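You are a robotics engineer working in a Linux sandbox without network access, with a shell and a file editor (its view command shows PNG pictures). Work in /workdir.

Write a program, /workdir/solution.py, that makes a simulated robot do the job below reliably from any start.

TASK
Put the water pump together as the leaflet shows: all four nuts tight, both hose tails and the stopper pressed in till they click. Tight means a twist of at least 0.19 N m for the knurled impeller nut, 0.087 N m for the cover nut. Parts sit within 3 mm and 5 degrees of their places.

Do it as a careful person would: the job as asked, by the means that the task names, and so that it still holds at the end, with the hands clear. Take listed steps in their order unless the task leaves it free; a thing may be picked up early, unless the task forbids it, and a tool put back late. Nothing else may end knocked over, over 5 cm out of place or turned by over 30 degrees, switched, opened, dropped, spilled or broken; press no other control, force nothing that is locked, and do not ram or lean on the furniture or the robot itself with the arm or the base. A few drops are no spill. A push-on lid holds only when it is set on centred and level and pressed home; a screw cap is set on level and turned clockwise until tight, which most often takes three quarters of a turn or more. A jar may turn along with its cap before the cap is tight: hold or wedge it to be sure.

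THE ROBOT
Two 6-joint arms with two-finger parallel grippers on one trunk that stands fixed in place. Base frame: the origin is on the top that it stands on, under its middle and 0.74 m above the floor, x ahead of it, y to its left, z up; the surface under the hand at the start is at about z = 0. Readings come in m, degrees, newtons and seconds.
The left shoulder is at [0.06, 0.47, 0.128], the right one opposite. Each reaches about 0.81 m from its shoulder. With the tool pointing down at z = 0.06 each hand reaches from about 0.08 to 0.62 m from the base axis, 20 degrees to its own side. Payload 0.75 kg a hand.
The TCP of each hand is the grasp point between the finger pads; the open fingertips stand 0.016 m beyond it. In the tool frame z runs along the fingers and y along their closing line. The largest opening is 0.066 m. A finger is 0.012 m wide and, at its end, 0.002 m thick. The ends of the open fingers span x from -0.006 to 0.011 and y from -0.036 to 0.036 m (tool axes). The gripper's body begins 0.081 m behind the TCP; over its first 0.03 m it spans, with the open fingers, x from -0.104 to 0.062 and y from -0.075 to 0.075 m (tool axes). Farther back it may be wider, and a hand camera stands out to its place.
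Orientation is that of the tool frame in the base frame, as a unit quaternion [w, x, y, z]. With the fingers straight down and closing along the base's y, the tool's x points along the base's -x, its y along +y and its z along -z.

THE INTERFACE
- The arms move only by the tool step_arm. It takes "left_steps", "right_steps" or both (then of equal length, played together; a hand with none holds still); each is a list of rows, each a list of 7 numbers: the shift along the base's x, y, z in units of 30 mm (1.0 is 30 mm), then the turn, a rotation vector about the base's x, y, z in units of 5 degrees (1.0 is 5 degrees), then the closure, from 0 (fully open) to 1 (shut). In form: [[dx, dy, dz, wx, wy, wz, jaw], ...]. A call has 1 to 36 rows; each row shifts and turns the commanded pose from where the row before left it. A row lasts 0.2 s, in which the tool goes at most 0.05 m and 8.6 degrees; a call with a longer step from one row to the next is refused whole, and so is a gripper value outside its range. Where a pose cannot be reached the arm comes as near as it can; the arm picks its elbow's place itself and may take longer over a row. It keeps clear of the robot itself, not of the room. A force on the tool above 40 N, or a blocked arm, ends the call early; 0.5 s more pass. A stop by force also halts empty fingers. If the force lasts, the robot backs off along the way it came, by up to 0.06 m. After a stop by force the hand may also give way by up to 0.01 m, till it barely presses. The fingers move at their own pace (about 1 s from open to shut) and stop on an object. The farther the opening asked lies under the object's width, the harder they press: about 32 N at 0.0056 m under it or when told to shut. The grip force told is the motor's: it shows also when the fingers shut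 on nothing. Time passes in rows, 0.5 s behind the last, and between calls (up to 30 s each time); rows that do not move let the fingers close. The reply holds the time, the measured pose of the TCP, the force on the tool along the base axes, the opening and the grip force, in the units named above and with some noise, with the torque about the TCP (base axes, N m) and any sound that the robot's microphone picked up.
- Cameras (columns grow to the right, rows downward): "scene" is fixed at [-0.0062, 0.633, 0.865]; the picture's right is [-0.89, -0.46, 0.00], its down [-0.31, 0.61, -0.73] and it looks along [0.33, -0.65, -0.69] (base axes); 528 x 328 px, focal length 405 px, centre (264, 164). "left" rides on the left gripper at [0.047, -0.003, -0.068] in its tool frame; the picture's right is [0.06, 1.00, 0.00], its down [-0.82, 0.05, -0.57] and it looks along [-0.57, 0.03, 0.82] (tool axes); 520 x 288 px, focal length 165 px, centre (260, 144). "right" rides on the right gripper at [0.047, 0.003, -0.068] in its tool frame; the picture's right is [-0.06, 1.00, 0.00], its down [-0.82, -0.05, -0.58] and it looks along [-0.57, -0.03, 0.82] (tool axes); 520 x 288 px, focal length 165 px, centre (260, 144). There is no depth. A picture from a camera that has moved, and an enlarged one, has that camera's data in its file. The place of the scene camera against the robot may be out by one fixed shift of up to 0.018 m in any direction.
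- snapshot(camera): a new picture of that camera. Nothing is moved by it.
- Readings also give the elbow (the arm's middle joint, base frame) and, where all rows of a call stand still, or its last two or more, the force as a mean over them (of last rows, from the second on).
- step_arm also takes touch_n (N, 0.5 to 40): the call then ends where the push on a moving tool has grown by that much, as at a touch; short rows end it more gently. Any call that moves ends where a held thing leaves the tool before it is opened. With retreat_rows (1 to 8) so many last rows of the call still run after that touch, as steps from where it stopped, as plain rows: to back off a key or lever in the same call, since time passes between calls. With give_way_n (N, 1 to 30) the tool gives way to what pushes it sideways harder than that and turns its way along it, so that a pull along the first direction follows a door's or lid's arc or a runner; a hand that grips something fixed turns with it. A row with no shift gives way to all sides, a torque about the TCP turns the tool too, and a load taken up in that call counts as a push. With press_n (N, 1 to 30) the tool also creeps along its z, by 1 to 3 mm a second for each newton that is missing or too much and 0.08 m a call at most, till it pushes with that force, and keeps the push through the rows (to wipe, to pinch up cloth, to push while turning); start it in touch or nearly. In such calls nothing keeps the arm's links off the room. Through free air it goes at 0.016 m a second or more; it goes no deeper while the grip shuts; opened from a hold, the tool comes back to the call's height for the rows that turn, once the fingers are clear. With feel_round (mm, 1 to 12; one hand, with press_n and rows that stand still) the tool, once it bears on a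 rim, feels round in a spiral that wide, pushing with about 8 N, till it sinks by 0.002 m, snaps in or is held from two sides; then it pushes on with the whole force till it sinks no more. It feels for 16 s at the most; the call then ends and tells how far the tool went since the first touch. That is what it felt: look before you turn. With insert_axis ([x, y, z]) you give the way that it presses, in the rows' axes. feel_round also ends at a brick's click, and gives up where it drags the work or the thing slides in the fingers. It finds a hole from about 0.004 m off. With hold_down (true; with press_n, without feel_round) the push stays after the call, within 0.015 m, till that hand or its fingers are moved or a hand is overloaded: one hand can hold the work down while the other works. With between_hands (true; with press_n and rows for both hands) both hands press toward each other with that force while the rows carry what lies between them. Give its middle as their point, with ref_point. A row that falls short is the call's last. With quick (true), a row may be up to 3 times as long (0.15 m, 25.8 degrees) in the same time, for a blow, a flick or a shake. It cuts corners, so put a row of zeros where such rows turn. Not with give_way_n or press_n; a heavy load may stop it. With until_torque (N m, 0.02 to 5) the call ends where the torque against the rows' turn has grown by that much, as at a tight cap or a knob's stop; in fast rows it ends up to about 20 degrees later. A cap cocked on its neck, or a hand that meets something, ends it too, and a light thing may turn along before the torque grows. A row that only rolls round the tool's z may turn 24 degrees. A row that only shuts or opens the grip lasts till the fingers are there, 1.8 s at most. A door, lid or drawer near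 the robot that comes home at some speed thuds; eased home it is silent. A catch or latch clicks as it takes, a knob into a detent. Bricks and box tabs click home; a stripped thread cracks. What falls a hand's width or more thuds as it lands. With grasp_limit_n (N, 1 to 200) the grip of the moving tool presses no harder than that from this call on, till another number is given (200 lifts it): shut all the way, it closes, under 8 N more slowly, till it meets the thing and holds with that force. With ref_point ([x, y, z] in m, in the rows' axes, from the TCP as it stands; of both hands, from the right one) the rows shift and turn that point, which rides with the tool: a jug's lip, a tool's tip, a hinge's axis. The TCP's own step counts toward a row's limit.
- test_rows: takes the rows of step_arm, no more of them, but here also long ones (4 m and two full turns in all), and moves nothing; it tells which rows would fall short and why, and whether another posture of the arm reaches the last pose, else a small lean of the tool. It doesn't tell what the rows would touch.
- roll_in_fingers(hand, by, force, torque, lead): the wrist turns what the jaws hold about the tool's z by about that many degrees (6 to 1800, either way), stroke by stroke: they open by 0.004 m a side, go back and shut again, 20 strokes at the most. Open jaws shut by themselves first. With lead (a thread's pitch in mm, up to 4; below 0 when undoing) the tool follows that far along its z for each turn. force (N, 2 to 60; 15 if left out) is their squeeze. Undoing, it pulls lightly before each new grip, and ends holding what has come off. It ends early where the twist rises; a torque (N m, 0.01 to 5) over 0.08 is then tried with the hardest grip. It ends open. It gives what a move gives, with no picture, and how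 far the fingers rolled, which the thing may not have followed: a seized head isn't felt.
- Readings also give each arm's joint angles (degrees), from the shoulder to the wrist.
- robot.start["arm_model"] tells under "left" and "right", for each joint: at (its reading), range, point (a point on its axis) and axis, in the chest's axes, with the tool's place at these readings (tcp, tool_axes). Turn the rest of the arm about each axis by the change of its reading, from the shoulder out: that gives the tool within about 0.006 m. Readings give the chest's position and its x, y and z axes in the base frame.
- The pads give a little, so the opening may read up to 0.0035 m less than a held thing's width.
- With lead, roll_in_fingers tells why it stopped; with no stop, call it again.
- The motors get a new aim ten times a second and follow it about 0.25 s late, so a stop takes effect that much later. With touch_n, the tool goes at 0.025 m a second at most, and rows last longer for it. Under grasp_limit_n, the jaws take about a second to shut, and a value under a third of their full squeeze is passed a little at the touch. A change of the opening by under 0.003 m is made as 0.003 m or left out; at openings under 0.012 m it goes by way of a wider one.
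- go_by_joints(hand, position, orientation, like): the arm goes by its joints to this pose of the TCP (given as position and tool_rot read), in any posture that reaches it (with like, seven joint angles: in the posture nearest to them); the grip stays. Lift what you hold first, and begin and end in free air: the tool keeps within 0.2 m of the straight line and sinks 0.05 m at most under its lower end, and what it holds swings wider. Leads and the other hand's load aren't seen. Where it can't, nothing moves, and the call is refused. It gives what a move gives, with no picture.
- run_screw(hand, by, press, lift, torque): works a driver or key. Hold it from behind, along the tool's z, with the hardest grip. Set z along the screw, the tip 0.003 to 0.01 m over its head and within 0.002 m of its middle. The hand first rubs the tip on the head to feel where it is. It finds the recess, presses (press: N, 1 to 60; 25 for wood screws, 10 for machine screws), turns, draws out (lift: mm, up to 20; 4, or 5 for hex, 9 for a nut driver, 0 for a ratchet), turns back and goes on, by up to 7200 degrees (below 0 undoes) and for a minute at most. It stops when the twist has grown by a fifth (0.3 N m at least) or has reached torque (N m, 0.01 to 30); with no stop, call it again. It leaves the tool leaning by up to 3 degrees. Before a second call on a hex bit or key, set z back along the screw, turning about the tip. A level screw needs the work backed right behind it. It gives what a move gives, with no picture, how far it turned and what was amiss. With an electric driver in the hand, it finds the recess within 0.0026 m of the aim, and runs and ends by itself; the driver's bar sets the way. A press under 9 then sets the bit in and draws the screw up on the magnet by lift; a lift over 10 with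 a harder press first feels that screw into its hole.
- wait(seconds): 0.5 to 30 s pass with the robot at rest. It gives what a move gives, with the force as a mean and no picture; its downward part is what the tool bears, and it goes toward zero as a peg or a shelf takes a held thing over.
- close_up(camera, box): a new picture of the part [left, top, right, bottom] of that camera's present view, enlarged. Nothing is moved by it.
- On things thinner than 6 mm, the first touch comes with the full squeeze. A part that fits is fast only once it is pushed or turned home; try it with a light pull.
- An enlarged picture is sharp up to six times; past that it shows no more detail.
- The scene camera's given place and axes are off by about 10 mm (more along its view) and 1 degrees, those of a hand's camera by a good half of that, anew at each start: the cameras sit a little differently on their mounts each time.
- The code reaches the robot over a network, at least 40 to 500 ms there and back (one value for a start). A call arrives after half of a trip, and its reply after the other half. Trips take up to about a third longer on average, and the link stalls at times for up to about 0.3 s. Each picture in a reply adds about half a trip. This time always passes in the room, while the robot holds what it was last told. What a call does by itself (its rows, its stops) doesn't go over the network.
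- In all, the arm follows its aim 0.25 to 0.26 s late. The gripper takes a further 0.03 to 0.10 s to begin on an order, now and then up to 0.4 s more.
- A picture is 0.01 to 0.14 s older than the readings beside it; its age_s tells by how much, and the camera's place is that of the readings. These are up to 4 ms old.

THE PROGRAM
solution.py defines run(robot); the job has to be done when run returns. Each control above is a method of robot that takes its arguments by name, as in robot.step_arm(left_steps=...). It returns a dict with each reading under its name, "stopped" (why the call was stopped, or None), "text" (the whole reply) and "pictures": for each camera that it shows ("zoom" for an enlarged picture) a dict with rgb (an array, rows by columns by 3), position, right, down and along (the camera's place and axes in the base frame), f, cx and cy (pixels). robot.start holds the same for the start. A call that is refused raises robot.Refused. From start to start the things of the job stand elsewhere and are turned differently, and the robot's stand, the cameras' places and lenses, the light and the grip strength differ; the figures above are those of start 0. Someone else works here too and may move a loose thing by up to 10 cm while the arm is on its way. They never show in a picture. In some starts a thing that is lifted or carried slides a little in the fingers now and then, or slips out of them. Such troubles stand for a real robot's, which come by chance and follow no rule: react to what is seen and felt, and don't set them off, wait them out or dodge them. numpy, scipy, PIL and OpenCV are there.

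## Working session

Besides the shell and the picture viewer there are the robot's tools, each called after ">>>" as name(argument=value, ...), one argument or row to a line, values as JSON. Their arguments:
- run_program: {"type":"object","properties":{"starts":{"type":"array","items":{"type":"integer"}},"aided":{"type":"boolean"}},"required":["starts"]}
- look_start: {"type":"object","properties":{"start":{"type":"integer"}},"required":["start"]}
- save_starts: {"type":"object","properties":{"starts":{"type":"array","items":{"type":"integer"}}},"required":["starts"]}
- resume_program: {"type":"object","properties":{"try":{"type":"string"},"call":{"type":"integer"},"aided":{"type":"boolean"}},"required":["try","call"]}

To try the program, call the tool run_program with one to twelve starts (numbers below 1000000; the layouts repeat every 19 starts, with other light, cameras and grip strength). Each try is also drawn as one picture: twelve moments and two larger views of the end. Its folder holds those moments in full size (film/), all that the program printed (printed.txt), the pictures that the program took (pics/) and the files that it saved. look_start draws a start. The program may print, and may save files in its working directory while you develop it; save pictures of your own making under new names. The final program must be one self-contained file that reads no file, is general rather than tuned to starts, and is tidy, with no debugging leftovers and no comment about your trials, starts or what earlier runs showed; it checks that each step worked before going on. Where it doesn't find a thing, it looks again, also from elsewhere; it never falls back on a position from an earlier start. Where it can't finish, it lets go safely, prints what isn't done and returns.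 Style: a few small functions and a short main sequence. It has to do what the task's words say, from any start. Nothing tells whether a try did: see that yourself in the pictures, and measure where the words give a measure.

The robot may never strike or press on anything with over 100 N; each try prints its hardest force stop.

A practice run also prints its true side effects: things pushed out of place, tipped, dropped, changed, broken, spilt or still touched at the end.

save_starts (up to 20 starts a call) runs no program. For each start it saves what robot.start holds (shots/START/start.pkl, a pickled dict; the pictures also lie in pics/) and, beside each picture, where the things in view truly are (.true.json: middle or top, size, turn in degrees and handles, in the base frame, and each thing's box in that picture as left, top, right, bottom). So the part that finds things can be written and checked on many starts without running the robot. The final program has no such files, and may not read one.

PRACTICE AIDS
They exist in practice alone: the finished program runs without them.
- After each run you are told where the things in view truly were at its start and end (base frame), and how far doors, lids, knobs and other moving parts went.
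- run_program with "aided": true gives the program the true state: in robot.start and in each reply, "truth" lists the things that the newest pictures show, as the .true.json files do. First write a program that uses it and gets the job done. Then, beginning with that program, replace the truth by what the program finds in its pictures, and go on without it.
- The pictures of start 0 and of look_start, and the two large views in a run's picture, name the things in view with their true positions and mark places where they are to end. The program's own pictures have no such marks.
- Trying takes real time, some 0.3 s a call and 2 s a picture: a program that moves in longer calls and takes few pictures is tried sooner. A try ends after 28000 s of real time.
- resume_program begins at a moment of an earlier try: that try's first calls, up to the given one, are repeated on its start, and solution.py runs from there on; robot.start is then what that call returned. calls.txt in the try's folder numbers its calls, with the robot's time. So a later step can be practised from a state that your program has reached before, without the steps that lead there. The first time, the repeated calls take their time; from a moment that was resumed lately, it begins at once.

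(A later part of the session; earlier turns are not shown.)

View /tmp/v1.png

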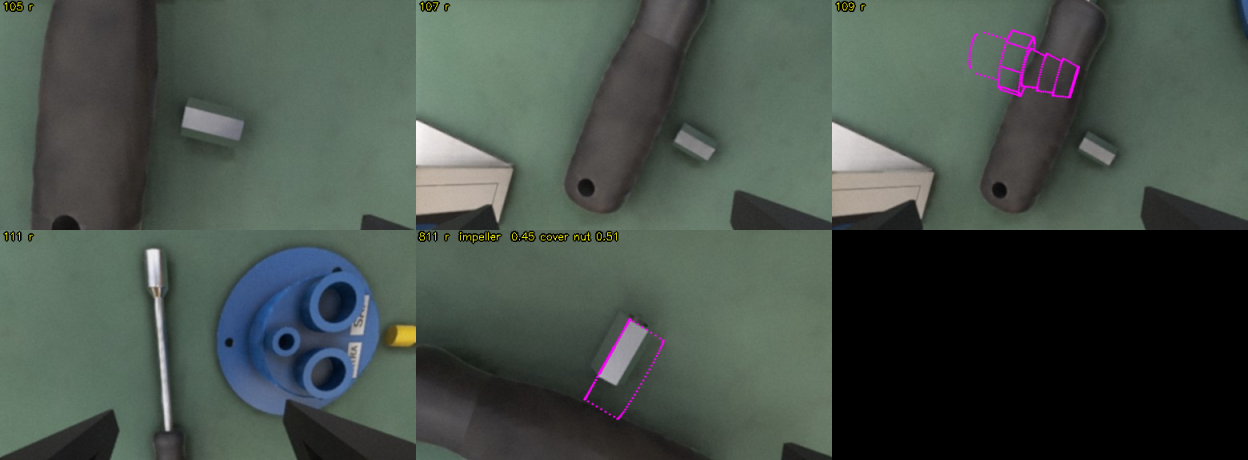

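```bash
cd /workdir && wc -l src/* && cat src/g_handle* src/h_main*
```

```text
  141 src/a_geom.py
  264 src/b_fit.py
  166 src/c_parts.py
  224 src/d_arm.py
  117 src/e_plan.py
  393 src/f_look.py
  455 src/g_handle.py
   86 src/h_main.py
 1846 total

# ---------------------------------------------------------------- choosing a grip

STANDOFF, LIFT, PLAY, TOPPLE = 0.045, 0.035, 0.005, 60
Way = namedtuple("Way", "arm approach grip opening spot")


def access(bench, thing, poses, grips, gape, offsets):
    """Rates each arm and grip on the part at each pose, with the hand lifted and drawn back by each of the offsets."""
    T, widths = poses[None] @ grips[:, None], np.minimum(thing.span(grips) + gape, FULL_OPENING)
    lean, skew = angle(T[..., :3, 2], -UP), np.abs(T[..., 2, 1])
    merits = np.array([np.where((lean < 78) & (skew < 0.45), -(lean / 40) ** 2 - 8 * skew, -np.inf)] * 2)
    for (arm, merit), (lift, back), width in product(zip(bench.arms, merits), offsets, set(widths)):
        free = (merit > -np.inf) & (widths == width)[:, None]
        merit[free] += bench.merit(arm, rise(lift) @ T[free] @ rise(-back), width, [thing], thing.lever)
    return merits


def at_rest(bench, thing, T, grips, gape):
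    """For each arm, grip and symmetry: how well the part can be taken from pose T, or laid there."""
    height = bench.floor(carry(T, thing.shape.fixed[0])).min()
    poses = rise(-height * (height < 0.005)) @ T @ thing.symmetries()
    return access(bench, thing, poses, grips, gape, [(0, 0), (0, STANDOFF / 2), (0, STANDOFF), (LIFT, 0)])


def at_seat(bench, thing, grips):
    """For each arm, grip and spin: how well the part can be put on."""
    merits = access(bench, thing, thing.place @ thing.spins, grips, 0.004, [(thing.let_go * MM, 0), ((thing.entry + 30) * MM, 0)])
    lean, gaze = (angle(T[:, :3, 2], -UP)[:, None] for T in (grips, grips @ bench.arms[0].lens))
    return merits - np.where((lean > thing.lean + 1) | (gaze > thing.gaze), np.inf, (lean / 45) ** 3)


def free_places(bench, thing):
    """Free places of the board and the table, by chance; every other one lies between the arms."""
    places = carry(bench.site, RNG.permutation(bench.ground)[:8000] * [1, 1, 0])
    places = places[(places[:, 0] > 0.11) & (np.abs(places[:, 1]) < 0.5)]
    places = places[bench.clearance(places + 0.025 * UP, [thing]) > min(thing.shape.radius + 0.02, 0.066)]
    shared = places[np.argsort(np.max([norm(places - arm.shoulder, axis=1) for arm in bench.arms], 0))]
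    return np.reshape(list(zip(shared[:300:1 if thing.shape is COVER else 4], places)), (-1, 3))


def free_spots(bench, thing):
    """Chance poses in which the part may rest. Only the cover may lie across the board's edge, which tips it.

    A flat part that lies on its head cannot be swung all the way round. It is let go at a slant, to topple onto its foot."""
    (site, middle, half), foot = bench.board, 0.87 * thing.shape.radius
    for place in free_places(bench, thing):
        local = (carry(inv(site), place) - middle)[:2]
        over_edge, axis = max(zip(np.abs(local) - half[:2], (0, 1)))
        if abs(over_edge) > (0.01 if thing.shape is COVER else foot):
            slope = np.degrees(BOARD_TOP / (foot + over_edge)) if 0 < over_edge < foot else 0
            tilt = RNG.choice([TOPPLE, TOPPLE, 180] if thing.on_its_head else thing.tilts)
            T = pose(turn=slope * np.sign(local[axis]) * np.cross(UP, site[:3, axis]))
            T = T @ spin(RNG.uniform(0, 360)) @ pose(turn=[0, tilt, 0]) @ pose(-thing.shape.middle)
            height = BOARD_TOP * (over_edge < 0) + LIFT * (tilt == TOPPLE) - carry(T, thing.shape.fixed[0])[:, 2].min()
            yield pose(place + height * UP) @ T


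def ways_to_take(bench, thing):
    """The merits of all grips on the part where it lies, with the fingers' gape and slew that its corner allows."""
    best = None
    for rank, (gape, slew) in enumerate([(12, 0), (12, 15), (12, -15), (8, 0), (14, 28), (14, -28), (5, 0)]):
        grips, cost = thing.grips(slew)
        merits = at_rest(bench, thing, thing.T, grips, gape * MM) - cost[:, None] - rank / 2
        if best is None or merits.max() > best[0].max():
            best = merits, gape * MM, slew
        if merits.max() > -8 or thing.shape is COVER:
            break
    return best


def plan(bench, thing, whim):
    """The best way to take the part, if there is any; with a spot to lay it on, if that is the better way to its seat."""
    (grips, cost), (take, gape, slew) = thing.grips(), ways_to_take(bench, thing)
    seats = at_seat(bench, thing, grips)
    takes, gives = take.max(2) + whim * RNG.normal(size=len(cost)), seats.max(2)
    options, useful = [((takes + gives).max(), takes + gives, None)], np.maximum(takes, gives).max(0) > -np.inf
    for T in free_spots(bench, thing):
        if options[0][0] > -14 or sum(option[0] > -25 for option in options) > 10:
            break
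        there = np.full(take.shape, -np.inf)
        there[:, useful] = at_rest(bench, thing, T, grips[useful], 0.012)
        first, second = takes + there.max(2), (there.max(2) - cost + gives.clip(gives.max(1, keepdims=True) - 16)).max(initial=-60)
        unsteady = abs(angle(T[:3, 2], UP) - thing.tilts[0]) > 1
        options.append((second + first.max() / 3 - 4 * unsteady, first, T @ thing.symmetries()[there.argmax(2)]))
    best, merit, spots = max(options, key=itemgetter(0))
    if best == -np.inf:
        return None
    arm, k = np.unravel_index(merit.argmax(), merit.shape)
    thing.T, thing.seat = thing.T @ thing.symmetries()[take[arm, k].argmax()], thing.seat @ thing.spins[seats[arm, k].argmax()]
    return Way(bench.arms[arm], thing.grips(slew)[0][k], grips[k], thing.span(grips[k]) + gape, None if spots is None else spots[arm, k])


# ---------------------------------------------------------------- picking and placing

def sight(bench, arm, thing, spread, tries):
    """The thing's pose in a close-up from where the hand is, and the share of its edges that were found."""
    view = look(bench, arm, thing, margin=1.5 * spread[0] * MM + 0.002)
    if thing is arm.held:
        thing.T = arm.hand @ arm.hold
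    reach = view.f * spread[0] * MM / norm(thing.middle - view.T[:3, 3])
    reaches, rolls = [r for r in (24, 16, 10) if r < 2 * reach] + [6, 4, 3], thing.shape.rolls
    fits = {a: best_fit([view], thing.shape, thing.T @ spin(a), spread, tries=tries // len(rolls), reaches=reaches) for a in rolls}
    roll = max(rolls, key=lambda a: fits[a][1])
    T, share = polish(view, thing.shape, fits[roll], spread, thing.T @ spin(roll)) if thing is arm.held else fits[roll]
    return T, share * (thing.mounted or thing is arm.held or likeness(view, thing.shape, T)[0] > 0.35)


def locate(bench, arm, thing, spread):
    """Looks where exactly the thing is, and seeks it more widely if it shows poorly there. The pump moves as one."""
    T, share = sight(bench, arm, thing, spread, 24)
    if share < 0.45:
        wider = sight(bench, arm, thing, 3 * spread, 72)
        T, share = wider if wider[1] > share + 0.08 or share < 0.38 else (T, share)
    if share < 0.38:
        raise Failed(f"the {thing.name} is not where it should be")
    if thing.period <= 15:
        T = pose((T - thing.T)[:3, 3]) @ aligned(thing.T, T[:3, 2])
    change = T @ inv(thing.T)
    for moved in [t for t in [bench.motor, *bench.things] if t.mounted] if thing.mounted else [thing]:
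        moved.T = change @ moved.T


def locate_base(bench, arm, thing, spread=doubt(3, 0.7, 0.3, 1)):
    """Looks where the part's seat is. The cover shows better than the studs, but has some play on them."""
    locate(bench, arm, thing.landmark or thing.base, spread)
    if thing.landmark:
        T, share = sight(bench, arm, thing.base, doubt(1.2, 0.1, 0.05, 0.3), 16)
        thing.base.T = T if share > 0.55 else thing.base.T


def check_hold(bench, arm, spread=doubt(3, 2, 5, 3)):
    """Sees how the part sits in the fingers."""
    thing = arm.held
    if not arm.holding:
        raise Failed(f"the {thing.name} is not in the fingers")
    thing.T = arm.hand @ arm.hold
    locate(bench, arm, thing, spread)
    arm.hold = inv(arm.hand) @ thing.T


def pick(bench, thing, way):
    """Takes the part, after two looks on the way there, and lifts it. A grip that fails is shunned from then on."""
    arm, way.arm.adrift = way.arm, True
    arm.open(way.opening)
    bench.go(arm, thing.T @ way.approach @ rise(-STANDOFF))
    locate(bench, arm, thing, doubt(5, 3, 3, 5))
    bench.balked.append(thing.T @ way.approach)
    arm.arrive(thing.T @ way.approach @ rise(-0.02), within=(arm.width - thing.span(way.grip)) / 4 / MM, depth=4)
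    locate(bench, arm, thing, doubt(3, 2, 2, 2))
    arm.arrive(thing.T @ way.approach, within=0.7, depth=1)
    arm.shut(thing.force)
    arm.held, arm.hold, arm.source = thing, inv(arm.hand) @ thing.T @ way.approach @ inv(way.grip), arm.hand
    arm.glide(rise(LIFT) @ arm.hand, 5)
    check_hold(bench, arm)
    bench.balked.pop()


def touch_down(arm, way, beyond=3.5):
    """Lowers the hand onto what should lie so many mm below, with a light push, or till it is well beyond that."""
    level = arm.hand[2, 3] / MM - way
    for push, force in zip((way - 1, 3, 2, 2, 2, 2, 2), (9, 9, 9, 6, 5, 4, 3)):
        arm.sink(push)
        if arm.hand[2, 3] / MM < level - beyond or arm.force[2] > force:
            break


def release(arm):
    """Lets go, and draws the hand up and a little back."""
    thing = arm.held
    thing.T = arm.hand @ arm.hold
    arm.relax()
    arm.open(thing.span(inv(arm.hold)) + (0.004 if thing.let_go else 0.007))
    arm.held = None
    arm.glide(rise(0.025) @ arm.hand @ rise(-0.005), 5)


def set_down(bench, arm, T):
    """Lays the held part on the table, with the hand at pose T."""
    bench.go(arm, rise(LIFT) @ T)
    arm.arrive(rise(0.005) @ T, within=3, depth=2.5)
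    touch_down(arm, gap(T, arm.hand)[2])
    release(arm)


def rake(bench, thing):
    """Pushes a part along the floor with the shut fingers, out of a corner in which no hand can take it."""
    heading, lean, roll = np.array(list(product(range(0, 360, 20), (10, 20, 30, 40), range(0, 360, 20)))).T
    poses, behind, options = pose(thing.middle) @ leaning(heading, lean, roll), thing.shape.radius + 0.009, []
    for arm in bench.arms:
        tips = poses[np.argsort(bench.merit(arm, poses, 0, [thing]))[-60:]]
        for course in ray(np.arange(0, 360, 10)):
            start, end, goal = pose(-behind * course) @ tips, pose(0.05 * course) @ tips, thing.middle + [(0.05 + behind) * course]
            merit = sum(bench.merit(arm, T, 0, [thing]) for T in (rise(LIFT) @ start, start, tips, end))
            options.append((merit.max() + 100 * bench.clearance(goal, [thing])[0], arm, start[merit.argmax()], end[merit.argmax()]))
    merit, arm, start, end = max(options, key=itemgetter(0))
    if merit > -np.inf:
        arm.open(0)
        bench.go(arm, rise(LIFT) @ start)
        arm.arrive(start)
        arm.glide(end, 2)


def fetch(bench, thing, whim):
    """Gets the part into a hand that can put it on."""
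    for _ in range(5):
        way, settles = plan(bench, thing, whim), thing.on_its_head or thing.shape is COVER
        if way is None:
            rake(bench, thing)
            raise Failed(f"no hand can take the {thing.name}")
        pick(bench, thing, way)
        if way.spot is None:
            return way.arm
        set_down(bench, way.arm, way.spot @ inv(way.arm.hold))
        if settles:
            thing.lose()
            find_again(bench, thing, way.spot[:3, 3])
    raise Failed(f"the {thing.name} does not come to lie well")


def line_up(bench, arm, thing):
    """Brings the held part over its seat, and looks at both. The cover hides the motor, which is seen from beside it."""
    def over(height):
        return thing.place @ rise((thing.entry + height) * MM) @ inv(arm.hold)
    if thing.shape is COVER:
        aside = pose(ray(np.arange(0, 360, 20)) * 0.11) @ over(35)
        seen = carry(inv(aside @ arm.lens), [thing.base.middle])[:, 0]
        aside = aside[(bench.merit(arm, aside, arm.width) > -np.inf) & (np.abs(seen[:, 1] / seen[:, 2]) < 0.5)]
        bench.go(arm, min(aside, key=lambda T: norm(T[:3, 3] - arm.shoulder)))
        locate_base(bench, arm, thing, doubt(3, 0.3, 0.15, 1))
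    bench.go(arm, over(30))
    arm.glide(over(15))
    check_hold(bench, arm)
    if thing.shape is not COVER:
        locate_base(bench, arm, thing)


def probe(bench, arm, thing, shift):
    """Sets the held part down lightly, so many mm off where its seat seems to be; tells whether it went in."""
    slope = arm.rates(arm.hold)[1, :3]
    hover = pose((shift + 4 * slope / slope[2]) * MM) @ thing.place @ rise(thing.entry * MM)
    arm.arrive(hover @ inv(arm.hold), arm.hold, 0.3, 1.8)
    touch_down(arm, gap(thing.place, arm.hand @ arm.hold)[2] - thing.entry, thing.bite + 1)
    if gap(thing.place, arm.hand @ arm.hold)[2] < thing.entry - thing.bite:
        check_hold(bench, arm, doubt(1, 1, 3, 2))
    off = gap(thing.place, arm.hand @ arm.hold)
    return off[2] < thing.entry - thing.bite and norm(off[:2] - shift[:2] / 2) < 4


def put_on(bench, arm, thing):
    """Threads the held part onto its seat, as far as it goes with a light push, and lets go.

    A camera tells depth poorly, so the tries are spread along its line of sight."""
    for tries, depth in enumerate([-0.5, -1.5, 0.5, 1.5, -2.5, 0, 1, -1, 2.5, -2, 0.5, 2, -3, 3.5, -1] * 2):
        if tries % 5 == 0:
            line_up(bench, arm, thing)
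        way = (arm.hand @ arm.hold)[:3, 3] - (arm.hand @ arm.lens)[:3, 3]
        way = way / norm(way) * [1, 1, 0]
        if probe(bench, arm, thing, depth * way * norm(way) ** 2 + RNG.normal(size=3) * [1, 1, 0] * min(tries / 15, 0.6)):
            for level in [*np.arange(thing.entry - 10, thing.let_go + 1, -9), thing.let_go - 1]:
                goal = thing.place @ rise(level * MM) @ inv(arm.hold)
                goal[:2, 3] = arm.hand[:2, 3]
                if gap(goal, arm.hand)[2] > 3 and arm.glide(goal, 3)[2] < -4:
                    break
            thing.mounted = True
            return release(arm)
        arm.glide(thing.place @ rise((thing.entry + 15) * MM) @ inv(arm.hold), 3)
    raise Failed(f"the {thing.name} does not go on")


# ---------------------------------------------------------------- making fast

def see_on_seat(bench, arm, thing):
    """Looks how a part that was put on stands over its seat; it may be cocked."""
    view = look(bench, arm, thing, thing.place @ rise(thing.entry * MM / 2), thing.entry * MM / 3 + 0.003)
    T, share = max((fit([view], thing.shape, thing.place @ rise(h * MM) @ spin(a), doubt(0.7, 2, 1.5, 4), reaches=(10, 6, 4, 3))
                    for h in np.arange(-1, thing.entry + 3, 1.5) for a in thing.shape.rolls), key=itemgetter(1))
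    for _ in range(3):
        if share < 0.6:
            T, share = best_fit([view], thing.shape, T, doubt(1.5, 2, 8, 4), tries=25, reaches=(10, 6, 4, 3))
    if share < 0.5 or norm(gap(thing.place, T)[:2]) > 6:
        raise Failed(f"the {thing.name} is not on the pump")
    thing.T = T


def inspect(bench, thing):
    """Takes a slanting look at a part that was put on. If it shows from no side, it has come off."""
    for whim in (0, 2, 3, 4):
        arm = take_view(bench, carry(thing.place, thing.shape.middle), 0.15, whim, slant=45)
        with suppress(Failed):
            locate_base(bench, arm, thing)
            return see_on_seat(bench, arm, thing)
    thing.mounted = False
    raise Failed(f"the {thing.name} is not on the pump")


def close_in(bench, arm, thing, hand):
    """Brings the hand, given in the part's frame, over a part that was put on. Gives its pose for the part when home."""
    bench.go(arm, thing.place @ rise(thing.height * MM + 0.03) @ hand @ rise(-0.015))
    locate_base(bench, arm, thing)
    arm.arrive(thing.place @ rise(thing.height * MM + 0.015) @ hand @ rise(-0.015), depth=4)
    with suppress(Failed):
        see_on_seat(bench, arm, thing)
    return pose((thing.middle - carry(thing.place, thing.shape.middle)) * [1, 1, 0]) @ thing.place @ hand


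def stroke_plan(bench, nut):
    """The arm, the hand's pose on the nut in the middle of a stroke, and the stroke's angle that turn it best.

    A stretched arm sways; where that cannot be helped, it grips deeper."""
    rolls, options = np.arange(0, 360, 4), []
    for arm, (heading, lean) in product(bench.arms, [(0, 0), *product(range(0, 360, 15), range(5, 26, 5))]):
        off_axis = arm.frames(arm.trim)[1][:3, 3] * [0.25, 0.25, 0]
        T = rise(nut.thread.height * MM) @ leaning(heading, lean, rolls) @ pose(off_axis + [0, 0, 0.003])
        stretch = (40 - arm.joints(nut.place @ T)[:, 2]).clip(0)
        T = rise(-stretch.clip(max=10) / 4 * MM) @ T
        merit = bench.merit(arm, nut.place @ T, nut.width + PLAY, [nut]) - stretch / 10
        for half in range(4, nut.thread.stroke // 8 + 1):
            worst = np.min([np.roll(merit, i) for i in range(-half, half + 1)], 0)
            options.append((worst.max() + 1.2 * half - lean / 5, arm, T[worst.argmax()], 8 * half))
    best = max(options, key=itemgetter(0))
    if best[0] == -np.inf:
        raise Failed(f"no hand has room to turn the {nut.name}")
    return best[1:]


def turn(arm, nut, rows, force):
    """Plays rows that end with the nut in the fingers; gives the twist."""
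    arm.play(rows, grasp_limit_n=force)
    if arm.width < 0.7 * nut.width:
        raise Failed(f"the fingers have slipped off the {nut.name}")
    return arm.twist


def creep(arm):
    """How far (mm) the hand has crept off its aim, across the fingers."""
    return abs(carry(inv(arm.hand), arm.hands(arm.aim)[0, :3, 3])[0]) / MM


def new_grip(arm, nut, back):
    """Rows that let go of the nut, roll back and shut again. A hand that has crept off it first comes at it anew."""
    if creep(arm) > 3:
        aim = arm.hands(arm.aim)[0]
        arm.open(nut.width + PLAY)
        arm.glide(rise(0.012) @ aim)
        arm.arrive(aim, within=0.7)
    return arm.jaw_row(nut.width + PLAY) + arm.level_rows() + arm.roll_rows(-back) + arm.jaw_row(0)


def see_flats(bench, arm, nut):
    """The angle at which the flats of a nut between the fingers stand; not a number if they show poorly."""
    view = look(bench, arm, nut, nut.place, 0.005)
    starts = scan(view, nut.shape, nut.place @ spin(np.arange(0, 60, 5)), view.f / 15)
    T, share = max((best_fit([view], nut.shape, T, doubt(0.5, 2, 2, 4), 4, reaches=(9, 6, 4, 3)) for T in starts), key=itemgetter(1))
    return bearing(T[:2, 0]) if share > 0.5 else np.nan


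def resists(bench, arm, nut, stroke):
    """Makes a stroke; tells whether the nut is seen to stand still while the fingers roll."""
    turn(arm, nut, new_grip(arm, nut, stroke), 200)
    before = see_flats(bench, arm, nut)
    turn(arm, nut, arm.roll_rows(30), 200)
    after = see_flats(bench, arm, nut)
    turn(arm, nut, arm.roll_rows(stroke - 30), 200)
    return (before - after + 10) % 60 < 20


def run_down(bench, arm, nut, stroke):
    """Runs a nut down its thread; tells whether it may have come to its seat.

    Each stroke turns it a fifth more than the hand rolls, as the fingers square up its flats. On flats, the fingers
    of a leaning hand bind, which feels like the seat; so such a nut has to be seen standing still."""
    for left in range(int((nut.height + 1.2) / nut.thread.pitch * 360 / (1.2 * stroke)), 0, -1):
        twist = turn(arm, nut, new_grip(arm, nut, stroke) + arm.roll_rows(stroke), nut.thread.grip)
        if left < 15 and (twist > 0.21 or creep(arm) > 3):
            break
    return nut.shape is KNURLED or any(all(resists(bench, arm, nut, stroke) for _ in range(2)) for _ in range(20))


def tighten(arm, nut, stroke):
    """Turns the nut on in small steps with the hardest grip; tells whether three strokes have well passed its twist.

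    What the fingers add by binding as they roll is taken off the reading. A stroke ends as they begin to skid."""
    turned, firm = stroke, []
    while len(firm) < 20 and sum(firm[-4:]) < 3:
        rows, peak = new_grip(arm, nut, turned), 0
        for turned in range(8, stroke + 1, 8):
            share = (turn(arm, nut, rows + arm.roll_rows(8), 200) - (turned - 8) / 800) / nut.thread.twist
            rows, peak = [], max(peak, share)
            if share > 2.2 or peak > max(1.45, share + 0.4) or creep(arm) > 4:
                break
        firm.append(peak > 1.45)
    arm.play(arm.jaw_row(nut.width + PLAY) + arm.roll_rows(stroke / 2 - turned))
    return sum(firm[-4:]) >= 3


def screw(bench, nut):
    """Runs a nut that stands on its thread down by short strokes; tells whether it then got tight."""
    arm, middle, stroke = stroke_plan(bench, nut)
    arm.open(nut.width + 0.015)
    home = close_in(bench, arm, nut, middle)
    arm.open(nut.width + PLAY + 0.002)
    arm.arrive(home, within=0.7)
    arm.play(arm.roll_rows(stroke / 2))
    down, tight = run_down(bench, arm, nut, stroke), tighten(arm, nut, stroke)
    arm.glide(rise(0.035) @ home, 5)
    return down and tight


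def press_plan(bench, thing):
    """The arm, and the pose of its fingertips on the part, that press it most squarely."""
    top, opening = np.multiply(thing.top, MM)
    heading, lean = np.array(list(product(range(0, 360, 15), (0, 8, -8, 16, -16, 24, -24, 32, -32)))).T
    tips = rise(top) @ leaning(heading, lean) @ pose(np.outer(-2 * np.sign(lean), [MM, 0, 0]))
    merits = [sum(bench.merit(arm, thing.place @ rise(h) @ tips, opening, [thing, bench.motor]) for h in (0, thing.height * MM + 0.04))
              - np.abs(lean) / 4 for arm in bench.arms]
    if np.max(merits) == -np.inf:
        raise Failed(f"no hand has room to press the {thing.name}")
    which, best = np.unravel_index(np.argmax(merits), np.shape(merits))
    return bench.arms[which], tips[best]


def press(bench, thing):
    """Pushes a part home with the fingertips, giving way sideways; tells whether it clicked or the push was firm.

    A seal that has jammed askew on the shaft is pushed on its high side."""
    arm, tips = press_plan(bench, thing)
    arm.open(thing.top[1] * MM)
    high_side = -0.012 * thing.T[:3, 2] * [1, 1, 0] * (thing.shape is SEAL and thing.height < 20)
    home = pose(high_side) @ close_in(bench, arm, thing, tips)
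    aim, force, clicks = (thing.height + 4) * UP, np.zeros(3), arm.clicks
    arm.arrive(pose(aim * MM) @ home, within=0.8, depth=2.5)
    with suppress(HeldUp):
        while force[2] < thing.push and aim[2] > -50 and arm.clicks == clicks:
            aim += np.r_[0.12 * force[:2] * (force[2] > 10), -np.clip((thing.push + 2 - force[2]) / 3.5, 1.5, 6)]
            arm.glide(pose(aim * MM) @ home, 2)
            force = arm.force
    arm.glide(rise(thing.height * MM + 0.035) @ home, 3)
    return aim[2] > -50 or arm.clicks > clicks


def secure(bench, thing):
    """Screws or presses a part till it sits on its seat, and fast if it has to be; tells whether it was rightly put on."""
    fast = not (thing.thread or thing.tight_fit)
    for tries in range(5):
        inspect(bench, thing)
        if thing.perched:
            return False
        if fast and thing.height < thing.slack + 0.3 * max(tries - 1, 0):
            for under in thing.bears_on:
                under.T = under.place
            return True
        fast = (screw if thing.thread else press)(bench, thing)
    raise Failed(f"the {thing.name} does not go home")



# ---------------------------------------------------------------- the job

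PATIENCE = 2400     # seconds for one part


def come_clear(bench, arm):
    """After a mishap: draws the hand up from what it is near, and lays what it still holds back, or else straight down."""
    arm.relax()
    if not arm.holding:
        if arm.held:
            arm.held.T, arm.held = arm.hand @ arm.hold, None
        arm.open(arm.width + 0.005)
    with suppress(Failed):
        for _ in range(5):
            if bench.room(arm, arm.hand, arm.width, load=True)[0] < 0.012:
                arm.glide(rise(0.015) @ arm.hand @ rise(-0.003), 3)
    if arm.held:
        with suppress(Failed, GiveUp):
            set_down(bench, arm, arm.source)
    if arm.held:
        for _ in range(80):
            if bench.room(arm, arm.hand, arm.width, load=True)[0] > 0.003 and arm.force[2] < 12:
                arm.sink(4)
        release(arm)


def clear_both(bench, troubles):
    for arm in bench.arms:
        with suppress(troubles):
            come_clear(bench, arm)


def prepare(bench, troubles):
    """Gets its bearings and finds the parts; after a mishap, begins anew."""
    for attempt in range(3):
        try:
            get_bearings(bench, attempt)
            return survey(bench, attempt)
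        except troubles as trouble:
            reason = trouble
            clear_both(bench, troubles)
    raise Failed(reason)


def install(bench, thing, troubles):
    """Fetches one part, puts it on and makes it fast; after a mishap, looks where it is and tries again."""
    near, began, reason = bench.motor.middle, bench.clock, f"the {thing.name} does not go on"
    for attempt in range(10):
        try:
            if not thing.mounted:
                if attempt in (4, 7):
                    survey(bench, whim=1)
                find_again(bench, thing, near)
                put_on(bench, fetch(bench, thing, whim=min(attempt / 3, 2)), thing)
            thing.mounted = secure(bench, thing)
            if thing.mounted:
                return
        except troubles as trouble:
            reason, slipped = trouble, any(arm.held and not arm.holding for arm in bench.arms)
            clear_both(bench, troubles)
            if slipped and norm(gap(thing.place, thing.T)[:2]) < 10:
                thing.mounted = True
            if not thing.mounted and thing.T is not None:
                near = thing.middle
                thing.lose()
        if attempt and bench.clock > began + PATIENCE:
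            break
    raise Failed(reason)


def run(robot):
    bench, troubles = Bench(robot), (Failed, robot.Refused, ValueError)
    to_do = list(bench.things)
    try:
        prepare(bench, troubles)
        while to_do:
            install(bench, to_do[0], troubles)
            to_do.pop(0)
    except (GiveUp, *troubles) as trouble:
        print(f"Stopped, as {trouble}. Not done: {', '.join(thing.name for thing in to_do)}.")
    for arm in bench.arms:
        with suppress(GiveUp, *troubles):
            come_clear(bench, arm)
            bench.park(arm)
```

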